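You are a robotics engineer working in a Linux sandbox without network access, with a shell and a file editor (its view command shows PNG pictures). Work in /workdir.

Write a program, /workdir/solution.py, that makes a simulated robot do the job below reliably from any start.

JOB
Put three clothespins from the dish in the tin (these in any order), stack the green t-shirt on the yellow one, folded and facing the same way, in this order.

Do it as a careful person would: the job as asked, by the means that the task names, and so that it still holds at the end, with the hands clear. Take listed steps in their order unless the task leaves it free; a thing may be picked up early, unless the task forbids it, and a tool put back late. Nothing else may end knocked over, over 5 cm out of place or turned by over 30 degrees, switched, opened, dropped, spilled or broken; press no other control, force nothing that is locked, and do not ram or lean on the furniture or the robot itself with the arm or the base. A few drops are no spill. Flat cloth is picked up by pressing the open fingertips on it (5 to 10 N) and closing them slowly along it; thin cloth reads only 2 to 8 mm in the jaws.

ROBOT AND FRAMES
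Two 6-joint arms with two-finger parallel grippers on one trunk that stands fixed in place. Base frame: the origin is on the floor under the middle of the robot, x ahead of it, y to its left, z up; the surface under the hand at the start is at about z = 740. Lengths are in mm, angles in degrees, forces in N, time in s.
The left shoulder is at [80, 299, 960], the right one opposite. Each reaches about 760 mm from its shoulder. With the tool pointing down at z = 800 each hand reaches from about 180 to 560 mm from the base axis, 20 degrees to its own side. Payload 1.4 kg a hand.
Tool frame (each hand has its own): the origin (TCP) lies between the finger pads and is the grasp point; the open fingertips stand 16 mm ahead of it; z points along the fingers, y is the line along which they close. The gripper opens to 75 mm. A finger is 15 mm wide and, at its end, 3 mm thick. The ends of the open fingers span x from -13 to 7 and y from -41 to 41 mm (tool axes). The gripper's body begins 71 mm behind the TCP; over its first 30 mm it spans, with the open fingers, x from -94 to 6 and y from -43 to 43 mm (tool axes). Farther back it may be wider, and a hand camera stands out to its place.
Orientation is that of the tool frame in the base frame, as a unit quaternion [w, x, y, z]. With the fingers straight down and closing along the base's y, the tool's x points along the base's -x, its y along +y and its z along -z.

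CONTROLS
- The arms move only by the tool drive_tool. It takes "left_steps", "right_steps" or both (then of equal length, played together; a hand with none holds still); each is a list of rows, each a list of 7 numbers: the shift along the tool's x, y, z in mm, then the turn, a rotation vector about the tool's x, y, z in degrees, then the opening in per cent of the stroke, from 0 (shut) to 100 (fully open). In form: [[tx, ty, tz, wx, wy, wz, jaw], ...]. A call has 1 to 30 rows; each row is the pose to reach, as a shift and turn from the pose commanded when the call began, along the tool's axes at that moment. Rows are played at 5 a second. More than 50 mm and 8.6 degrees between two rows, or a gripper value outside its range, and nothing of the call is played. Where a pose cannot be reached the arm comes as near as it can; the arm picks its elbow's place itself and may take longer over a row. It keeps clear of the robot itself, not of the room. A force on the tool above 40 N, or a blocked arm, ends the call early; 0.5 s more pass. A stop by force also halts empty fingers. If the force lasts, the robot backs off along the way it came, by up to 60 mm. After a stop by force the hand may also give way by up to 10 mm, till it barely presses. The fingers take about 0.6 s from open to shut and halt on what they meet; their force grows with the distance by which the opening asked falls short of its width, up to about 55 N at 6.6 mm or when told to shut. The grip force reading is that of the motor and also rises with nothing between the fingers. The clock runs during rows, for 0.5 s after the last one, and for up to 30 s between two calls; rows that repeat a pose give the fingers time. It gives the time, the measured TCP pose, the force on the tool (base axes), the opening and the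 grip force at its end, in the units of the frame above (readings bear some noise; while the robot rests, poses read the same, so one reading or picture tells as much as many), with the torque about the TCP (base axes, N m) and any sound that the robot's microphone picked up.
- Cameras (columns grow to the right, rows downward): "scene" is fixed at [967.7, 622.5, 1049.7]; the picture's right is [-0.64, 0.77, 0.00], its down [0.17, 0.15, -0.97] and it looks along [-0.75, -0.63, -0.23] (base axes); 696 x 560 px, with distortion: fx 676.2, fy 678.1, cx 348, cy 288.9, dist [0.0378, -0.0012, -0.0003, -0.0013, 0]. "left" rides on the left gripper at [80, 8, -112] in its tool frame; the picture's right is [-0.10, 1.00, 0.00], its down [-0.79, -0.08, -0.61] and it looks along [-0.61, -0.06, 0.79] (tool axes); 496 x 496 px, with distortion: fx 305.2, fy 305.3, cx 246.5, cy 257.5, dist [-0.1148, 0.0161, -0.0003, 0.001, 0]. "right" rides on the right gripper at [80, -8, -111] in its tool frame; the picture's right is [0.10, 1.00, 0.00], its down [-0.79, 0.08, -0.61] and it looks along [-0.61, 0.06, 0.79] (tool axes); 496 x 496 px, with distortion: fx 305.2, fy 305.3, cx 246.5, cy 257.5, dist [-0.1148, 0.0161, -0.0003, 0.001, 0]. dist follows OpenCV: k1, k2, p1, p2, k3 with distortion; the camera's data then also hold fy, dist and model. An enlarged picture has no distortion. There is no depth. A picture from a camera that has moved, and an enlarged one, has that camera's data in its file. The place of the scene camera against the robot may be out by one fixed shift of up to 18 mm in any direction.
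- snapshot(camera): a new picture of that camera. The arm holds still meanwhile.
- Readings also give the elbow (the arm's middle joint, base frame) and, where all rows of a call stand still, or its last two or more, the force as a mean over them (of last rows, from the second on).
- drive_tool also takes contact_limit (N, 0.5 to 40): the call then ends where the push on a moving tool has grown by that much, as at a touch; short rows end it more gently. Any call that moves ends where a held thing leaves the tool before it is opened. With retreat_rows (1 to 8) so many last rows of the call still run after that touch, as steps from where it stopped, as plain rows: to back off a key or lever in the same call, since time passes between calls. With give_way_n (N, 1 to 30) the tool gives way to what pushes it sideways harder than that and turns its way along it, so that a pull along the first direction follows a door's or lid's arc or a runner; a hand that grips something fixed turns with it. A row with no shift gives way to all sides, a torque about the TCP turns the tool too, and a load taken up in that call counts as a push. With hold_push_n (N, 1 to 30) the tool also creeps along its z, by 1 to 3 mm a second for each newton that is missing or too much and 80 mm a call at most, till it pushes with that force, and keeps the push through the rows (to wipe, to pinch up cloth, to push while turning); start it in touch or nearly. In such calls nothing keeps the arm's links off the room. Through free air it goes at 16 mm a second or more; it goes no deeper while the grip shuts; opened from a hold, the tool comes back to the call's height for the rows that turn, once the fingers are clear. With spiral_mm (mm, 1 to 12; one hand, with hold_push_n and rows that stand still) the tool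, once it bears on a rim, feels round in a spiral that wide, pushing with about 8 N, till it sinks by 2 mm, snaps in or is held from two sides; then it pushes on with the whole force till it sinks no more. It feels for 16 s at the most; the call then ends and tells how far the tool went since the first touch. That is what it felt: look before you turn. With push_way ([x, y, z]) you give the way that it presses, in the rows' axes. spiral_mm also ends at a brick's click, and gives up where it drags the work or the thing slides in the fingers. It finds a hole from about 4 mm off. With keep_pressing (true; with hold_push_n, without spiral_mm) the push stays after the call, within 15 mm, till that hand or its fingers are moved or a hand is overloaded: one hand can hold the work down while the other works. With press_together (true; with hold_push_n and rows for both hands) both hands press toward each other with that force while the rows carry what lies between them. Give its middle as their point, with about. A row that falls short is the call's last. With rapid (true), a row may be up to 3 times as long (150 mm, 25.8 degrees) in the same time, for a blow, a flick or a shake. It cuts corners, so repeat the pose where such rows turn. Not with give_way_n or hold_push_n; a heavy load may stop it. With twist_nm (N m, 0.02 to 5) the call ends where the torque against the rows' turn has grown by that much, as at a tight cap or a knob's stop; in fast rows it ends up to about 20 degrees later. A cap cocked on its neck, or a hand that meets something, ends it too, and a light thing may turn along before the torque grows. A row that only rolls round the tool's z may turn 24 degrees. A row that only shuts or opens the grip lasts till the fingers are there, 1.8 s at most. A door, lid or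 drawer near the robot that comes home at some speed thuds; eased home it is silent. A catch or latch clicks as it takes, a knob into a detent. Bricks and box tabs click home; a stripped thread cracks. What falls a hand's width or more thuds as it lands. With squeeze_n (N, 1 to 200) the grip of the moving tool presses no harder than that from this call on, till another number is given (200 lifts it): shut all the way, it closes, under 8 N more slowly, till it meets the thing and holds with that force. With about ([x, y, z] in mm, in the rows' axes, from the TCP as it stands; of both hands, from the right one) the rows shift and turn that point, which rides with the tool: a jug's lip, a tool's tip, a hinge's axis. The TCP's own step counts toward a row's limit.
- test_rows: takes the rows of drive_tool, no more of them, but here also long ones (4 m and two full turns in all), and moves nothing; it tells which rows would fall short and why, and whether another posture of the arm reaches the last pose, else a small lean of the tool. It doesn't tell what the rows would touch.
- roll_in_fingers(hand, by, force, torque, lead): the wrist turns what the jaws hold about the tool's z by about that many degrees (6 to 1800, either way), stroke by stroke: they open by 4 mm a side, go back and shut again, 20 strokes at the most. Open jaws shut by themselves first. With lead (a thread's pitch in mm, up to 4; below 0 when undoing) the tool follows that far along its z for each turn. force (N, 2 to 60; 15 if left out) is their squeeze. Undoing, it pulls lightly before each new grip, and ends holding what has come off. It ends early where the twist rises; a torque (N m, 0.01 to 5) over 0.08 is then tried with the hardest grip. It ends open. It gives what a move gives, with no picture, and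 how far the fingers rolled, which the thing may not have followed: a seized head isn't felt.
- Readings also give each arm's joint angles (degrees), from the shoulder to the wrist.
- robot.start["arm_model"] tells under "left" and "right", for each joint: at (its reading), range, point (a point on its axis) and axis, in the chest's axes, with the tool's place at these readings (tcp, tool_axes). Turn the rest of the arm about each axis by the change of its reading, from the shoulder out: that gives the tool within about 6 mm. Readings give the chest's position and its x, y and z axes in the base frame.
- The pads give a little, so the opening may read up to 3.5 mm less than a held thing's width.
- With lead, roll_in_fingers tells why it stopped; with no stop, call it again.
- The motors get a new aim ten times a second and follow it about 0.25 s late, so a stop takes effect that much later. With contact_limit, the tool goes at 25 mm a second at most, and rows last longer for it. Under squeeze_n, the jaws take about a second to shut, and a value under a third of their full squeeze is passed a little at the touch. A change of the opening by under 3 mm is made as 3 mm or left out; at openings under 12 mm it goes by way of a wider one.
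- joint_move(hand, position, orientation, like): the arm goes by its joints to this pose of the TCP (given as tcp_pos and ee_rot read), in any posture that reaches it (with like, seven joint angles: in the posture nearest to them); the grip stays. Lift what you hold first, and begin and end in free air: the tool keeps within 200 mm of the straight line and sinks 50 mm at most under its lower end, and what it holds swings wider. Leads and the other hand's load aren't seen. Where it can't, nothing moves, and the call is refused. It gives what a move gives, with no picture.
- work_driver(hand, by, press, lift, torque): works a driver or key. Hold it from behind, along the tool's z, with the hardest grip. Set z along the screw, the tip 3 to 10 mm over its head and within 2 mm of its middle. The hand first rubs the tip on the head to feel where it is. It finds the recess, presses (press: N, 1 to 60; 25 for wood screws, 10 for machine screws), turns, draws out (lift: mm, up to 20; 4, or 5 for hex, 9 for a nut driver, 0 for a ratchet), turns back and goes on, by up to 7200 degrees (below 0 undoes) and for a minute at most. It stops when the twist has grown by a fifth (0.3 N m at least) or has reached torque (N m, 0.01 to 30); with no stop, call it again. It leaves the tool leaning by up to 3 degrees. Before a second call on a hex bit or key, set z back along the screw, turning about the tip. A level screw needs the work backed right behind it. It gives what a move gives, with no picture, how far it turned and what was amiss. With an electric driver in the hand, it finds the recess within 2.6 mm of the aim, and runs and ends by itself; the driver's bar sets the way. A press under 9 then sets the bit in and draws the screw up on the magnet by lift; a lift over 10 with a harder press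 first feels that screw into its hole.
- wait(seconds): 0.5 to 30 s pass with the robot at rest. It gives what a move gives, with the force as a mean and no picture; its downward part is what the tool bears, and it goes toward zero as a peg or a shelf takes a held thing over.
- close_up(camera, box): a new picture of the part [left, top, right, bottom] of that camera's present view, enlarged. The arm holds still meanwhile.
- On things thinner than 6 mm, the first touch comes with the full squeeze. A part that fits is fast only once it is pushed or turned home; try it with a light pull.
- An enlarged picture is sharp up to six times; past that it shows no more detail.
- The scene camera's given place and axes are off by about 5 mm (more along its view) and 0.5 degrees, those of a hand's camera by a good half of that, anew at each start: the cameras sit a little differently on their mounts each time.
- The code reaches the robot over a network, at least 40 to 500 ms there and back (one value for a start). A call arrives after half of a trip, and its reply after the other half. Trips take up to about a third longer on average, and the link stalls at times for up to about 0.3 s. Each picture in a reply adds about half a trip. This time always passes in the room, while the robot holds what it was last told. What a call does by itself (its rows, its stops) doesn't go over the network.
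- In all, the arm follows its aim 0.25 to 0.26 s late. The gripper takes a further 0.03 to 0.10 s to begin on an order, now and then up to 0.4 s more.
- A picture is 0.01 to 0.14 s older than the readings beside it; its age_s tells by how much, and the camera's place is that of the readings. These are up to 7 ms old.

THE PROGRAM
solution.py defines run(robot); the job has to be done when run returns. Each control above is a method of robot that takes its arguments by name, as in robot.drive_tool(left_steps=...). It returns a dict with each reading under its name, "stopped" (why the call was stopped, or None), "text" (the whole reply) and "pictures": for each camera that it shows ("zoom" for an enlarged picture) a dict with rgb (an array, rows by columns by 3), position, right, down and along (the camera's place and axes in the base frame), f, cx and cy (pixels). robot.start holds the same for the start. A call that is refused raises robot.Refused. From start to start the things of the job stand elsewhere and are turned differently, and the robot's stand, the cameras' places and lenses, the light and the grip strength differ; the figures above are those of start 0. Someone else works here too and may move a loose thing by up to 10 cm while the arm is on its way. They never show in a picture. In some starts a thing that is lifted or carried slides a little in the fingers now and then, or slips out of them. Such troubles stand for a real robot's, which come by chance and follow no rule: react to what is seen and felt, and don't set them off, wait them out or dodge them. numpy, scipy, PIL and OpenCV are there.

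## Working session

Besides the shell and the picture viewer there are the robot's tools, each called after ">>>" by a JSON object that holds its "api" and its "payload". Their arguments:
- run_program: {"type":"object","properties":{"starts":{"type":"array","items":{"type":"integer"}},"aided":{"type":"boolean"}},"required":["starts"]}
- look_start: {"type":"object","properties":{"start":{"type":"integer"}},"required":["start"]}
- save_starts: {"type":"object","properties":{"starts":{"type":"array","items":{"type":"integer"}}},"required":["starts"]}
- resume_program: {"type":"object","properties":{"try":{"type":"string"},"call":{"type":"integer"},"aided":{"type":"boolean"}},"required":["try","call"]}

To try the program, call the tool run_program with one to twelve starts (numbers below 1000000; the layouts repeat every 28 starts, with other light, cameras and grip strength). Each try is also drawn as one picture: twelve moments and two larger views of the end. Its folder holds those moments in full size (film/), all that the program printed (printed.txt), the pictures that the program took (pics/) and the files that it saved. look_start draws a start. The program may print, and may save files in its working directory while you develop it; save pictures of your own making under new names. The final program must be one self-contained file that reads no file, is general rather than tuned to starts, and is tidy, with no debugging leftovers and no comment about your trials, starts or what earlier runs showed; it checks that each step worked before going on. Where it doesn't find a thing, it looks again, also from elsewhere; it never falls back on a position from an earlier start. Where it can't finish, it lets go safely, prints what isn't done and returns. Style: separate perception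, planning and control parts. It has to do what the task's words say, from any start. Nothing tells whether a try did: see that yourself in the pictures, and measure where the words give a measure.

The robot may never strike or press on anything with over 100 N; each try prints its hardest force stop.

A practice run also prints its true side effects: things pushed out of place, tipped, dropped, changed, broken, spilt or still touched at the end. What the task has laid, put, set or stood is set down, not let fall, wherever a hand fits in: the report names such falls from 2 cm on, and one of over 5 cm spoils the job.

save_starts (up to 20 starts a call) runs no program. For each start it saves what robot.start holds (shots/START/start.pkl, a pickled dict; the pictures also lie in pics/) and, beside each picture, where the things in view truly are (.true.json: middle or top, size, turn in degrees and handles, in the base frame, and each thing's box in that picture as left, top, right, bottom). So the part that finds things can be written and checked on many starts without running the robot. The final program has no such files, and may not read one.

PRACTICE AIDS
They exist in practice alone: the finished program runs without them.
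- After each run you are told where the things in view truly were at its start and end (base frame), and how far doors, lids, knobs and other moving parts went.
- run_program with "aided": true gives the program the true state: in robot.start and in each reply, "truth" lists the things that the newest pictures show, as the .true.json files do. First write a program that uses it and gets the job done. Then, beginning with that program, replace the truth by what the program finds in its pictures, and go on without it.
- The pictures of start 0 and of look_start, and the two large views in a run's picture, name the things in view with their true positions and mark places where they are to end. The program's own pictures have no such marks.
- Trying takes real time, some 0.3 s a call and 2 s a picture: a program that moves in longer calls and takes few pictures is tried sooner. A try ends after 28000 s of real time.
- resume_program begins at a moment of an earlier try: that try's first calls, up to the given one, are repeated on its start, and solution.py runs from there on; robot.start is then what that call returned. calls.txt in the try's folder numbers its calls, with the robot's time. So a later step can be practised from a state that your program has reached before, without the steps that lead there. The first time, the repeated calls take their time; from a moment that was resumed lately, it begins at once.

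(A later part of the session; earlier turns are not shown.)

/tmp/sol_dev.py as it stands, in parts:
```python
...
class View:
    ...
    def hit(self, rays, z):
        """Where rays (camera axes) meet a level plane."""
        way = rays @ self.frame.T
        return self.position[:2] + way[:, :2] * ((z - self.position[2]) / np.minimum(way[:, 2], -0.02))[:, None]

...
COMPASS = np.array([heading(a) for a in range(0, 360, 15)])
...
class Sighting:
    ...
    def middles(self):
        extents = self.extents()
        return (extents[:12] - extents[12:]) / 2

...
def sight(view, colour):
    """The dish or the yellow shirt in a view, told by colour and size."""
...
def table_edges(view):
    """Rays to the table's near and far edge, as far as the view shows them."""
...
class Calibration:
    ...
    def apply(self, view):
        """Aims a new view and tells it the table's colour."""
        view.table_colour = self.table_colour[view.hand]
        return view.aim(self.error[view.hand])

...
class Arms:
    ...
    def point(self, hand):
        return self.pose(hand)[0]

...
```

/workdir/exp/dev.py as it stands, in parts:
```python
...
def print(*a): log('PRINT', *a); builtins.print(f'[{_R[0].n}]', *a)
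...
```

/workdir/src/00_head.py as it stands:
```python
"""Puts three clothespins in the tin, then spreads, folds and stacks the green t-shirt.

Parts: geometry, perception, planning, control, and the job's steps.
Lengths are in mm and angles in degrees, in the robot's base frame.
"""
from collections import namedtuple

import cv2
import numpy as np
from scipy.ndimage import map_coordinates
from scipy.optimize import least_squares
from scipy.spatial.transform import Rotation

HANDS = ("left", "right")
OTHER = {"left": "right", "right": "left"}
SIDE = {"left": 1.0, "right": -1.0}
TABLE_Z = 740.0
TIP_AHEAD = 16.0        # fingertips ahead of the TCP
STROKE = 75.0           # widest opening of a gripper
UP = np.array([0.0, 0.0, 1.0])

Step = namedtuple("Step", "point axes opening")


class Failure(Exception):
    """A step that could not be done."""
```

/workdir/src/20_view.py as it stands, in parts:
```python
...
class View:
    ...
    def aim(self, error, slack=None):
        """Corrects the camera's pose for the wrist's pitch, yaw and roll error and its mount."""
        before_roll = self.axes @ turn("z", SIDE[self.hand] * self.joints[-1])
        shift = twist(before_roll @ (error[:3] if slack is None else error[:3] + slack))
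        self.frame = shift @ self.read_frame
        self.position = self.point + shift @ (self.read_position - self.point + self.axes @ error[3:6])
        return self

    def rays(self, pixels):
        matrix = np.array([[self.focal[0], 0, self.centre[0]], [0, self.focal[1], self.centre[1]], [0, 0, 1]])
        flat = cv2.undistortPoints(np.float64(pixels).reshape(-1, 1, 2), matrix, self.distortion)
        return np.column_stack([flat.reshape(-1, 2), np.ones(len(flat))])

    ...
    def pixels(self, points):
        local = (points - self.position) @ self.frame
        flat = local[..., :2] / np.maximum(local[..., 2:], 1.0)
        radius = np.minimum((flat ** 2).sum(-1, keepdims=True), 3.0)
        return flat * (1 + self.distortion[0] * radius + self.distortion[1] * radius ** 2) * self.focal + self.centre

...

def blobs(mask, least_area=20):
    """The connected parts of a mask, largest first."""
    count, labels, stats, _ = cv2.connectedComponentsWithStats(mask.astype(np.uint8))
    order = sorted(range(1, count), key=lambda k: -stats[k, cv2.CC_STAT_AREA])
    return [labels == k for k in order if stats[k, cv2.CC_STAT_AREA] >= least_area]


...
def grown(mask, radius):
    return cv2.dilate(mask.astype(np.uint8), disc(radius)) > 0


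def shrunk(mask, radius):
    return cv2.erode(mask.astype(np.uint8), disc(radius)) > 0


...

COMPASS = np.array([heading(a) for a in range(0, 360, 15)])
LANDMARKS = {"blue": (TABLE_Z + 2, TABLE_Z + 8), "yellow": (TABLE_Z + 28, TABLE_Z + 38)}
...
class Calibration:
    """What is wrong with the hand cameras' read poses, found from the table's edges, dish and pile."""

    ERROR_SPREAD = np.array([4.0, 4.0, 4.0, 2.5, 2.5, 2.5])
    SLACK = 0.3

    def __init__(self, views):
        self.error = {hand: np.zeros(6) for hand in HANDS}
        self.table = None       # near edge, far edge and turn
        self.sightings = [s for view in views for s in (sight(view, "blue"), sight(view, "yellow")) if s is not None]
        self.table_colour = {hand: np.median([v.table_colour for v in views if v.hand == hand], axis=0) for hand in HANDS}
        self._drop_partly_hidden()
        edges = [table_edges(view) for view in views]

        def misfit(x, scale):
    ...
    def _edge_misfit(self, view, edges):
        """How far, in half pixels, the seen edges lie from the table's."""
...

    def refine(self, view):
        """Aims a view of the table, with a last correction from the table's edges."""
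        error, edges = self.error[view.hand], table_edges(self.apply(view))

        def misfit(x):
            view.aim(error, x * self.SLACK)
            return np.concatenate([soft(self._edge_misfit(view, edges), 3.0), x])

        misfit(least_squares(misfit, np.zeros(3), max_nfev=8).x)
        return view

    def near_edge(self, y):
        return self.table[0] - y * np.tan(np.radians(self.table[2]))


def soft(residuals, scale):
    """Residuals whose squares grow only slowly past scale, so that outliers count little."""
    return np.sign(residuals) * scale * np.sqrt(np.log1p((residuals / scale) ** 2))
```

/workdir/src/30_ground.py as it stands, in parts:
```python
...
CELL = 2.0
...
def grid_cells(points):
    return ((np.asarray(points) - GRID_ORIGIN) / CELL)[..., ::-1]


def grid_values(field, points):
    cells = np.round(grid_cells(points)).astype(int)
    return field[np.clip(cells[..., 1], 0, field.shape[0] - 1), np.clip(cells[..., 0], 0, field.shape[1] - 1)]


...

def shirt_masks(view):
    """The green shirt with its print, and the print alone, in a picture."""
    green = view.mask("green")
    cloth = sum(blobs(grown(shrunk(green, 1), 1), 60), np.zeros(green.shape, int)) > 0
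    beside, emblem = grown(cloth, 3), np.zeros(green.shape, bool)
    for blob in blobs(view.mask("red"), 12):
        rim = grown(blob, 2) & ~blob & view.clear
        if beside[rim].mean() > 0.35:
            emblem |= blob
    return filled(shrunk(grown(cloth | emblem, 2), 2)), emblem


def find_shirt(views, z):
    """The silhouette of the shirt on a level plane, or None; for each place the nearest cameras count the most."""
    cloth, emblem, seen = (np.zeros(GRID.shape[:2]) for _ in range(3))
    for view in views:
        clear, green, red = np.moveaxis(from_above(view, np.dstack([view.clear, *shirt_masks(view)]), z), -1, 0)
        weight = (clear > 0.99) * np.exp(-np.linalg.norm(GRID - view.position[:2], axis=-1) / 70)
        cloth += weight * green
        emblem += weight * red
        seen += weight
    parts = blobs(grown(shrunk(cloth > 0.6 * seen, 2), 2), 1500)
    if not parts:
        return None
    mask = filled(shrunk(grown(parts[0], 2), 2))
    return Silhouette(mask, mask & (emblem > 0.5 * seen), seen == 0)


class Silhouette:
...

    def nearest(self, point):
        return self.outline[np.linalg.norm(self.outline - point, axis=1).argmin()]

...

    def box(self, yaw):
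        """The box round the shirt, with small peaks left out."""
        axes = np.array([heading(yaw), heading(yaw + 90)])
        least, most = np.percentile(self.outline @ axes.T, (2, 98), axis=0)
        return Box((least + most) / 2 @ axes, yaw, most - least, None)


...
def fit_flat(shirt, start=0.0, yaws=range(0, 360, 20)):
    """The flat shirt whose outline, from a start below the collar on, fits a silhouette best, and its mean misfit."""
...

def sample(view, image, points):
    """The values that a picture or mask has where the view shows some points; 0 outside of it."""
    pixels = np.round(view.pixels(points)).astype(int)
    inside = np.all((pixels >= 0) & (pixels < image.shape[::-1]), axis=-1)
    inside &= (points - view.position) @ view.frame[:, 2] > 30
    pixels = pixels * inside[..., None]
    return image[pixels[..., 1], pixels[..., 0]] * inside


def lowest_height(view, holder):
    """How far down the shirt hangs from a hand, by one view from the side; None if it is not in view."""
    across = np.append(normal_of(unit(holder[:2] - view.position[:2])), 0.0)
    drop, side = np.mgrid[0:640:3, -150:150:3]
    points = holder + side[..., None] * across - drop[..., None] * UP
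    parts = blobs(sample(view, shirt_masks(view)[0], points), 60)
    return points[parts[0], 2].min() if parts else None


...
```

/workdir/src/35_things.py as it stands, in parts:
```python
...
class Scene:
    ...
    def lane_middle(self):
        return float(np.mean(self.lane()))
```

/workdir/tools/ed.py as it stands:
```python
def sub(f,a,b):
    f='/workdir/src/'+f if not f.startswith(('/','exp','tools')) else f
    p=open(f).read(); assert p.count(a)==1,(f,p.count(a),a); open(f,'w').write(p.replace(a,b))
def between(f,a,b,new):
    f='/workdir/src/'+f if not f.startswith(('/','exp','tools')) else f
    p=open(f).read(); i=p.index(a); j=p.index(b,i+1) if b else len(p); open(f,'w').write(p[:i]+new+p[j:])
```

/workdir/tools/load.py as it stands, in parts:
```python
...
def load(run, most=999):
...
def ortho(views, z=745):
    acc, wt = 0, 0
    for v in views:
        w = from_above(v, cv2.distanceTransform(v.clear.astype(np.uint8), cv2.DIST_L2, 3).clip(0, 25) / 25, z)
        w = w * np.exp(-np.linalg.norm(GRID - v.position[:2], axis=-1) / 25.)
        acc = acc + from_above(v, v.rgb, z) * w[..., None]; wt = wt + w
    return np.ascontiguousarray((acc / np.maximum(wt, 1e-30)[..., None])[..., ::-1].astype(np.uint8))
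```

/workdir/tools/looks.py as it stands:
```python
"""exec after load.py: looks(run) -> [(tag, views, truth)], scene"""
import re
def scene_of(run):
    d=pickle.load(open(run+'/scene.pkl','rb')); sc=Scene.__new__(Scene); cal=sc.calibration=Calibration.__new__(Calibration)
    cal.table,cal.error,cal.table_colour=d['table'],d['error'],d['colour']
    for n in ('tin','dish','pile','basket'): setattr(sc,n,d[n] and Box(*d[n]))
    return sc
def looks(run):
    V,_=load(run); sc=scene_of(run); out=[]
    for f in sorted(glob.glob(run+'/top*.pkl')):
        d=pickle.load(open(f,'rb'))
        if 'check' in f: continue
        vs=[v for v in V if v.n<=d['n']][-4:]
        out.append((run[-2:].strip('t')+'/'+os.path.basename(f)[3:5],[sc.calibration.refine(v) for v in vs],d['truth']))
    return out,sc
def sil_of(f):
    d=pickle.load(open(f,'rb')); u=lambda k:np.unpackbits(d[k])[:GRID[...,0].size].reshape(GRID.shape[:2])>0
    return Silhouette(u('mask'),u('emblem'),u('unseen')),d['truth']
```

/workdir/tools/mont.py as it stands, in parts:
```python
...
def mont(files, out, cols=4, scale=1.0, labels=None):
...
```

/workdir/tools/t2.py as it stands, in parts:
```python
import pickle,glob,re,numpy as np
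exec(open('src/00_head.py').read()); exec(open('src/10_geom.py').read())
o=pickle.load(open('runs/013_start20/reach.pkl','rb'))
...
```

```bash
cd /workdir; cat tools/camerr.py; cat > /tmp/p8.py <<'E'
exec(open('tools/load.py').read()); exec(open('tools/looks.py').read())
for s in map(int,sys.argv[1:]):
    run=f'runs/022_start{s}'; V,T=load(run,60); sc=scene_of(run); cal=sc.calibration
    print(s,cal.error,cal.table,{k:(v.get('centre'),v.get('yaw')) for k,v in T.items() if k!='pins'})
    for v in V:
        cal.apply(v); out=[]
        for c,b in (('blue',sc.dish),('yellow',sc.pile)):
            g=sight(v,c)
            if g is not None and g.valid.sum()>=7:
                m=np.linalg.lstsq(COMPASS[:12][g.valid],g.middles()[g.valid],rcond=None)[0]; out.append((c,m.round().tolist(),int(g.valid.sum())))
        e={n:np.round(v.hit(r[[0,-1]],740)).tolist() for n,r in table_edges(v).items()}
        if out or e: print(v.n,v.hand[0],v.point.round(),np.round(v.joints)[[0,4,5,6]],out,e)
E
timeout 570 python3 /tmp/p8.py 2 | cut -c1-250
```

```text
import json,pickle,numpy as np,cv2
from scipy.spatial.transform import Rotation as Rot
from scipy.optimize import least_squares
np.set_printoptions(precision=1,suppress=True,linewidth=160)
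def proj(P,pos,Rc,c):
    X=(P-pos)@Rc; x=X[:,:2]/X[:,2:]; r2=(x**2).sum(1,keepdims=True); d=c['dist']
    x=x*(1+d[0]*r2+d[1]*r2*r2)
    return x*[c['f'],c['fy']]+[c['cx'],c['cy']]
for s in range(28):
    d=pickle.load(open(f'shots/{s}/start.pkl','rb'))
    for h in ('left','scene'):
        c=d['pictures'][h]; Rc=np.c_[c['right'],c['down'],c['along']]
        T=[t for t in json.load(open(f'shots/{s}/pics/000_{h}.true.json'))['things'] if 'box' in t and t['name'] in('clothespin','tin','dish')]
        if len(T)<4: continue
        def res(x):
            R=Rot.from_rotvec(x[:3],degrees=True).as_matrix(); o=np.array(d[h+'_tcp_pos']) if h!='scene' else c['position']
            out=[x[3:]/10]
            for t in T:
                K=np.array([[i,j,k] for i in(-.5,.5) for j in(-.5,.5) for k in(-.5,.5)])*t['size']@Rot.from_euler('z',t['yaw'],degrees=True).as_matrix().T+t['centre']
                u=proj(K,o+R@(c['position']-o)+x[3:],R@Rc,c); out.append(np.r_[u.min(0),u.max(0)]-t['box'])
            return np.concatenate(out)
        r=least_squares(res,np.zeros(6)); print(s,h,r.x,'rms',np.round(np.sqrt(np.mean(r.fun**2)),2),'before',np.round(np.sqrt(np.mean(res(np.zeros(6))**2)),2))
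2 {'left': array([-1.2,  7.5, -0.2, -1.2, -2.3, -5. ]), 'right': array([-1. ,  0.8, -3. , -2.7,  0.8, -4. ])} [ 273.8 1104.2    0.2] {'clothespin': ([611.0, 236.0, 752.0], -110.0), 'wash tin': (None, -86.0), 'green t-shirt': ([493.0, -11.0, 772.0], N
1 l [333. 282. 982.] [ 3. 76. 90.  3.] [('blue', [559.0, 257.0], 12)] {}
2 r [273. -19. 983.] [48. 81. 90. 47.] [] {'near': [[274.0, -244.0], [274.0, 245.0]]}
4 l [ 297.  169. 1060.] [24. 83. 89. 25.] [] {'near': [[272.0, -99.0], [271.0, 414.0]]}
5 r [ 302. -170. 1058.] [24. 82. 90. 25.] [('blue', [558.0, 257.0], 12)] {'near': [[274.0, -333.0], [273.0, 142.0]], 'far': [[1102.0, -218.0], [1102.0, 798.0]]}
7 l [356. 332. 976.] [ -2.  76.  90. -27.] [] {'near': [[272.0, 14.0], [271.0, 429.0]]}
10 l [399. 201. 930.] [11. 70. 90. 46.] [] {'near': [[272.0, 197.0], [269.0, 454.0]]}
13 l [382. 402. 999.] [-14.  72.  91. -24.] [('blue', [562.0, 270.0], 10)] {'near': [[274.0, 181.0], [273.0, 374.0]]}
14 r [ 517. -331. 1069.] [-4. 80. 90. -4.] [] {'far': [[1123.0, -394.0], [1120.0, 436.0]]}
16 l [300. 279. 998.] [ 3. 62. 89.  8.] [('blue', [570.0, 257.0], 12)] {'near': [[276.0, 57.0], [276.0, 497.0]]}
17 r [ 296.  -61. 1042.] [44. 76. 90. 13.] [] {'near': [[274.0, -59.0], [271.0, 541.0]]}
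20 l [540. 258. 971.] [ 4. 75. 90.  5.] [('blue', [627.0, 248.0], 12)] {}
30 l [371. 302. 847.] [-1. 50. 90.  3.] [] {'near': [[275.0, 164.0], [274.0, 431.0]]}
35 l [540. 258. 967.] [ 4. 74. 90.  5.] [('blue', [610.0, 248.0], 12)] {}
37 l [554. 271. 856.] [-2. 62. 89. 68.] [('blue', [577.0, 261.0], 7)] {}
39 l [525. 284. 855.] [-4. 56. 89. 67.] [('blue', [577.0, 261.0], 12)] {}
45 l [378. 247. 847.] [ 8. 51. 90. 13.] [] {'near': [[274.0, 114.0], [273.0, 376.0]]}
50 l [536. 258. 967.] [ 5. 73. 90.  5.] [('blue', [608.0, 247.0], 12)] {}
55 l [540. 258. 963.] [ 5. 75. 90.  4.] [('blue', [591.0, 248.0], 12)] {}
57 l [636. 232. 864.] [  11.   48.   90. -100.] [('blue', [572.0, 235.0], 9)] {}
59 l [619. 214. 862.] [ 13.  53.  90. -98.] [('blue', [574.0, 238.0], 12)] {}
65 l [374. 272. 850.] [ 4. 51. 90.  8.] [] {'near': [[275.0, 134.0], [273.0, 402.0]]}
70 l [350. 274. 965.] [ 4. 74. 90.  4.] [('blue', [581.0, 248.0], 7)] {'near': [[272.0, 56.0], [272.0, 480.0]]}
72 l [ 296.  104. 1059.] [34. 84. 89. 34.] [] {'near': [[268.0, -131.0], [268.0, 364.0]]}
73 r [ 290. -167. 1061.] [25. 84. 89. 25.] [] {'near': [[275.0, -355.0], [275.0, 165.0]]}
75 l [ 486.  105. 1053.] [22. 77. 89. 23.] [('blue', [615.0, 245.0], 12)] {'far': [[1250.0, -581.0], [1229.0, 684.0]]}
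76 r [ 480. -166. 1049.] [16. 78. 89. 16.] [] {'far': [[1118.0, -170.0], [1113.0, 761.0]]}
83 l [ 314.   40. 1026.] [46.  3. 90.  0.] [] {'near': [[260.0, -511.0], [260.0, -267.0]], 'far': [[1220.0, -434.0], [1213.0, 16.0]]}
90 l [345.   7. 964.] [ 46. -35.  90.  -0.] [('yellow', [456.0, -491.0], 10)] {}
101 l [ 295.  102. 1060.] [35. 84. 89. 35.] [] {'near': [[268.0, -171.0], [267.0, 362.0]]}
102 r [ 291. -165. 1060.] [26. 85. 89. 26.] [] {'near': [[273.0, -341.0], [273.0, 159.0]]}
104 l [ 493.  101. 1059.] [22. 77. 89. 23.] [('blue', [629.0, 244.0], 12)] {'far': [[1330.0, -622.0], [1280.0, 693.0]]}
105 r [ 480. -161. 1054.] [16. 80. 89. 17.] [] {'far': [[1122.0, -159.0], [1118.0, 782.0]]}
112 r [ 303.  -87. 1024.] [41.  8. 90.  0.] [('blue', [592.0, 262.0], 12)] {}
115 r [298.  24. 964.] [ 74. -10. 153.  32.] [('blue', [597.0, 263.0], 12)] {}
119 r [335. -58. 960.] [ 41. -33.  90.  -0.] [('blue', [600.0, 273.0], 12)] {}
128 l [ 294.  102. 1060.] [35. 84. 89. 35.] [] {'near': [[270.0, -192.0], [268.0, 335.0]]}
129 r [ 291. -164. 1060.] [26. 84. 89. 26.] [] {'near': [[275.0, -355.0], [273.0, 161.0]]}
131 l [ 485.  101. 1053.] [23. 77. 89. 23.] [('blue', [618.0, 244.0], 12)] {'far': [[1267.0, -566.0], [1245.0, 684.0]]}
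132 r [ 480. -167. 1050.] [16. 78. 89. 16.] [] {'far': [[1119.0, -169.0], [1117.0, 769.0]]}
143 l [ 293.  102. 1059.] [35. 84. 89. 35.] [] {'near': [[266.0, -211.0], [268.0, 374.0]]}
144 r [ 290. -167. 1059.] [26. 84. 89. 25.] [] {'near': [[274.0, -366.0], [275.0, 93.0]]}
146 l [ 488.  110. 1051.] [22. 77. 89. 22.] [('blue', [620.0, 243.0], 12)] {'far': [[1278.0, -545.0], [1249.0, 694.0]]}
147 r [ 479. -169. 1054.] [16. 79. 89. 16.] [] {'far': [[1121.0, -174.0], [1115.0, 761.0]]}
154 l [ 312.   41. 1028.] [46.  4. 90.  0.] [('yellow', [446.0, -435.0], 8)] {'near': [[260.0, -536.0], [260.0, -266.0]], 'far': [[1214.0, -445.0], [1201.0, 14.0]]}
158 l [ 407.   45. 1011.] [ 20. -12.  39. -19.] [('yellow', [418.0, -330.0], 12)] {}
171 l [ 295.  102. 1060.] [35. 84. 89. 35.] [] {'near': [[267.0, -154.0], [267.0, 361.0]]}
172 r [ 291. -165. 1061.] [26. 85. 89. 26.] [] {'near': [[275.0, -349.0], [273.0, 161.0]]}
174 l [ 486.  103. 1054.] [22. 77. 89. 23.] [('blue', [617.0, 244.0], 12)] {'far': [[1260.0, -579.0], [1236.0, 682.0]]}
175 r [ 479. -165. 1051.] [16. 79. 89. 16.] [] {'far': [[1121.0, -168.0], [1118.0, 771.0]]}
```

```bash
cd /workdir; cp -r src /tmp/src_022; cat > /tmp/e1.py <<'E'
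exec(open('tools/ed.py').read())
sub('00_head.py','from collections import namedtuple\n','from collections import namedtuple\nfrom itertools import permutations, product\n')
# shirt masks move up to the view part
g=open('src/30_ground.py').read(); i=g.index('def shirt_masks'); j=g.index('def find_shirt'); masks=g[i:j]
open('src/30_ground.py','w').write(g[:i]+g[j:])
sub('20_view.py','COMPASS = np.array',masks+'''def shirt_rim(view):
    """The shirt in a picture, and the pixels of its outline that are not cut by the gripper or the picture's border."""
    cloth = shirt_masks(view)[0]
    return cloth, cloth & ~shrunk(cloth, 1) & ~grown(~view.clear, 4)


class Outline:
    """The shirt's outline in one view, as rays and as a map of the distance from it."""

    def __init__(self, view):
        cloth, rim = shirt_rim(view)
        rows, columns = np.nonzero(rim)
        self.view, self.inner = view, shrunk(view.clear, 18)
        self.rays = view.rays(np.column_stack([columns, rows])[::14]) if len(rows) > 100 else np.zeros((0, 3))
        distance = cv2.distanceTransform(np.uint8(~rim), cv2.DIST_L2, 5).clip(0, 200)
        self.depth = cv2.GaussianBlur(np.where(cloth, distance, -distance), (0, 0), 1.5).astype(float)

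    def points(self, z):
        return np.column_stack([self.view.hit(self.rays, z), np.full(len(self.rays), z)])

    def distances(self, points):
        return map_coordinates(self.depth, self.view.pixels(points).T[::-1], order=1, mode="nearest")


COMPASS = np.array''')
sub('20_view.py','    SLACK = 0.3\n','    SLACK = 0.3\n    BY_POSTURE = np.array([0.9, 1.5, 0.9])\n')
between('20_view.py','    def refine(self, view):','    def near_edge','''    def refine(self, views, z=TABLE_Z):
        """Aims views of the table, each corrected by the table's edges and by the shirt's outline in the others."""
        edges = [table_edges(self.apply(view)) for view in views]
        pairs = list(permutations([Outline(view) for view in views], 2)) if len(views) > 1 else []

        def misfit(x, scale, shared):
            for view, slack in zip(views, x.reshape(-1, 3)):
                view.aim(self.error[view.hand], slack * self.BY_POSTURE)
            parts = [self._edge_misfit(view, seen) / 2 for view, seen in zip(views, edges)]
            parts += [other.distances(one.points(z)[seen]) / 8 for (one, other), seen in zip(pairs, shared)]
            return np.concatenate([soft(np.concatenate(parts), scale), x])

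        x = np.zeros(3 * len(views))
        for scale in (5.0, 1.0):
            shared = [sample(other.view, other.inner, one.points(z)) for one, other in pairs]
            x = least_squares(misfit, x, args=(scale, shared), max_nfev=8).x
            misfit(x, scale, shared)
        return views

''')
g=open('src/30_ground.py').read(); i=g.index('def sample('); j=g.index('def lowest_height'); smp=g[i:j]
open('src/30_ground.py','w').write(g[:i]+g[j:])
sub('20_view.py','def blobs(',smp+'def blobs(')
between('30_ground.py','    def nearest(self','    def box(','''    def print_area(self):
        return self.emblem.sum() * CELL ** 2

    def shift_in(self, view, spot, z):
        """How far the outline round a spot lies from where it was, by a view from close by."""
        rows, columns = np.nonzero(shirt_rim(view)[1])
        seen = view.hit(view.rays(np.column_stack([columns, rows])), z)[::3] if len(rows) else np.zeros((0, 2))
        seen = seen[np.linalg.norm(seen - spot, axis=1) < 75]
        if len(seen) < 20:
            return np.zeros(2)
        shifts = np.moveaxis(np.mgrid[-40:41:2, -40:41:2], 0, -1).reshape(-1, 2).astype(float)
        misfit = np.minimum(np.abs(grid_values(self.depth, seen - shifts[:, None])), 14).mean(1)
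        return shifts[(misfit + np.linalg.norm(shifts, axis=1) / 12).argmin()]

''')
E
python3 /tmp/e1.py; sed -i 's/\[sc.calibration.refine(v) for v in vs\]/sc.calibration.refine(vs,745)/' tools/looks.py; cat > /tmp/p7.py <<'E'
exec(open('tools/load.py').read()); exec(open('tools/looks.py').read())
ims=[];L=[]
for s,k in ((1,5),(2,1),(2,6),(2,13),(4,5),(5,12),(10,10),(15,5),(15,6),(23,18),(25,6),(1,7)):
    run=f'runs/022_start{s}'; V,T=load(run); sc=scene_of(run)
    d=pickle.load(open(glob.glob(run+f'/top{k:02d}*.pkl')[0],'rb'))
    vs=[v for v in V if v.n<=d['n']][-4:]; z=755 if (s,k) in((15,6),(1,7)) else 745
    for mode in (0,1):
        t0=time.time()
        if mode: sc.calibration.refine(vs,z)
        else: [sc.calibration.apply(v) for v in vs]
        dt=time.time()-t0
        im=ortho(vs,z)
        for v,c in zip(vs,((255,255,0),(0,255,255),(255,0,0),(0,0,255))):
            for p in grid_cells(Outline(v).points(z)[:,:2]): cv2.circle(im,tuple(int(x) for x in p),1,c,-1)
        for p in d['truth']['own_corners']: cv2.circle(im,tuple(int(c) for c in grid_cells(np.array(p[:2]))),4,(255,255,255),1)
        c=int(np.clip(660-grid_cells([0,sc.lane_middle()])[0],160,500))
        ims.append(im[::-1,::-1][90:380,c-160:c+160]); sil=find_shirt(vs,z); L.append(f'{s}/{k} {dt:.1f}s m{fit_flat(sil)[1]:.1f}')
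mont(ims,'v/a.jpg',6,1.0,L)
E
timeout 570 python3 /tmp/p7.py
```

```text
(no output)
```

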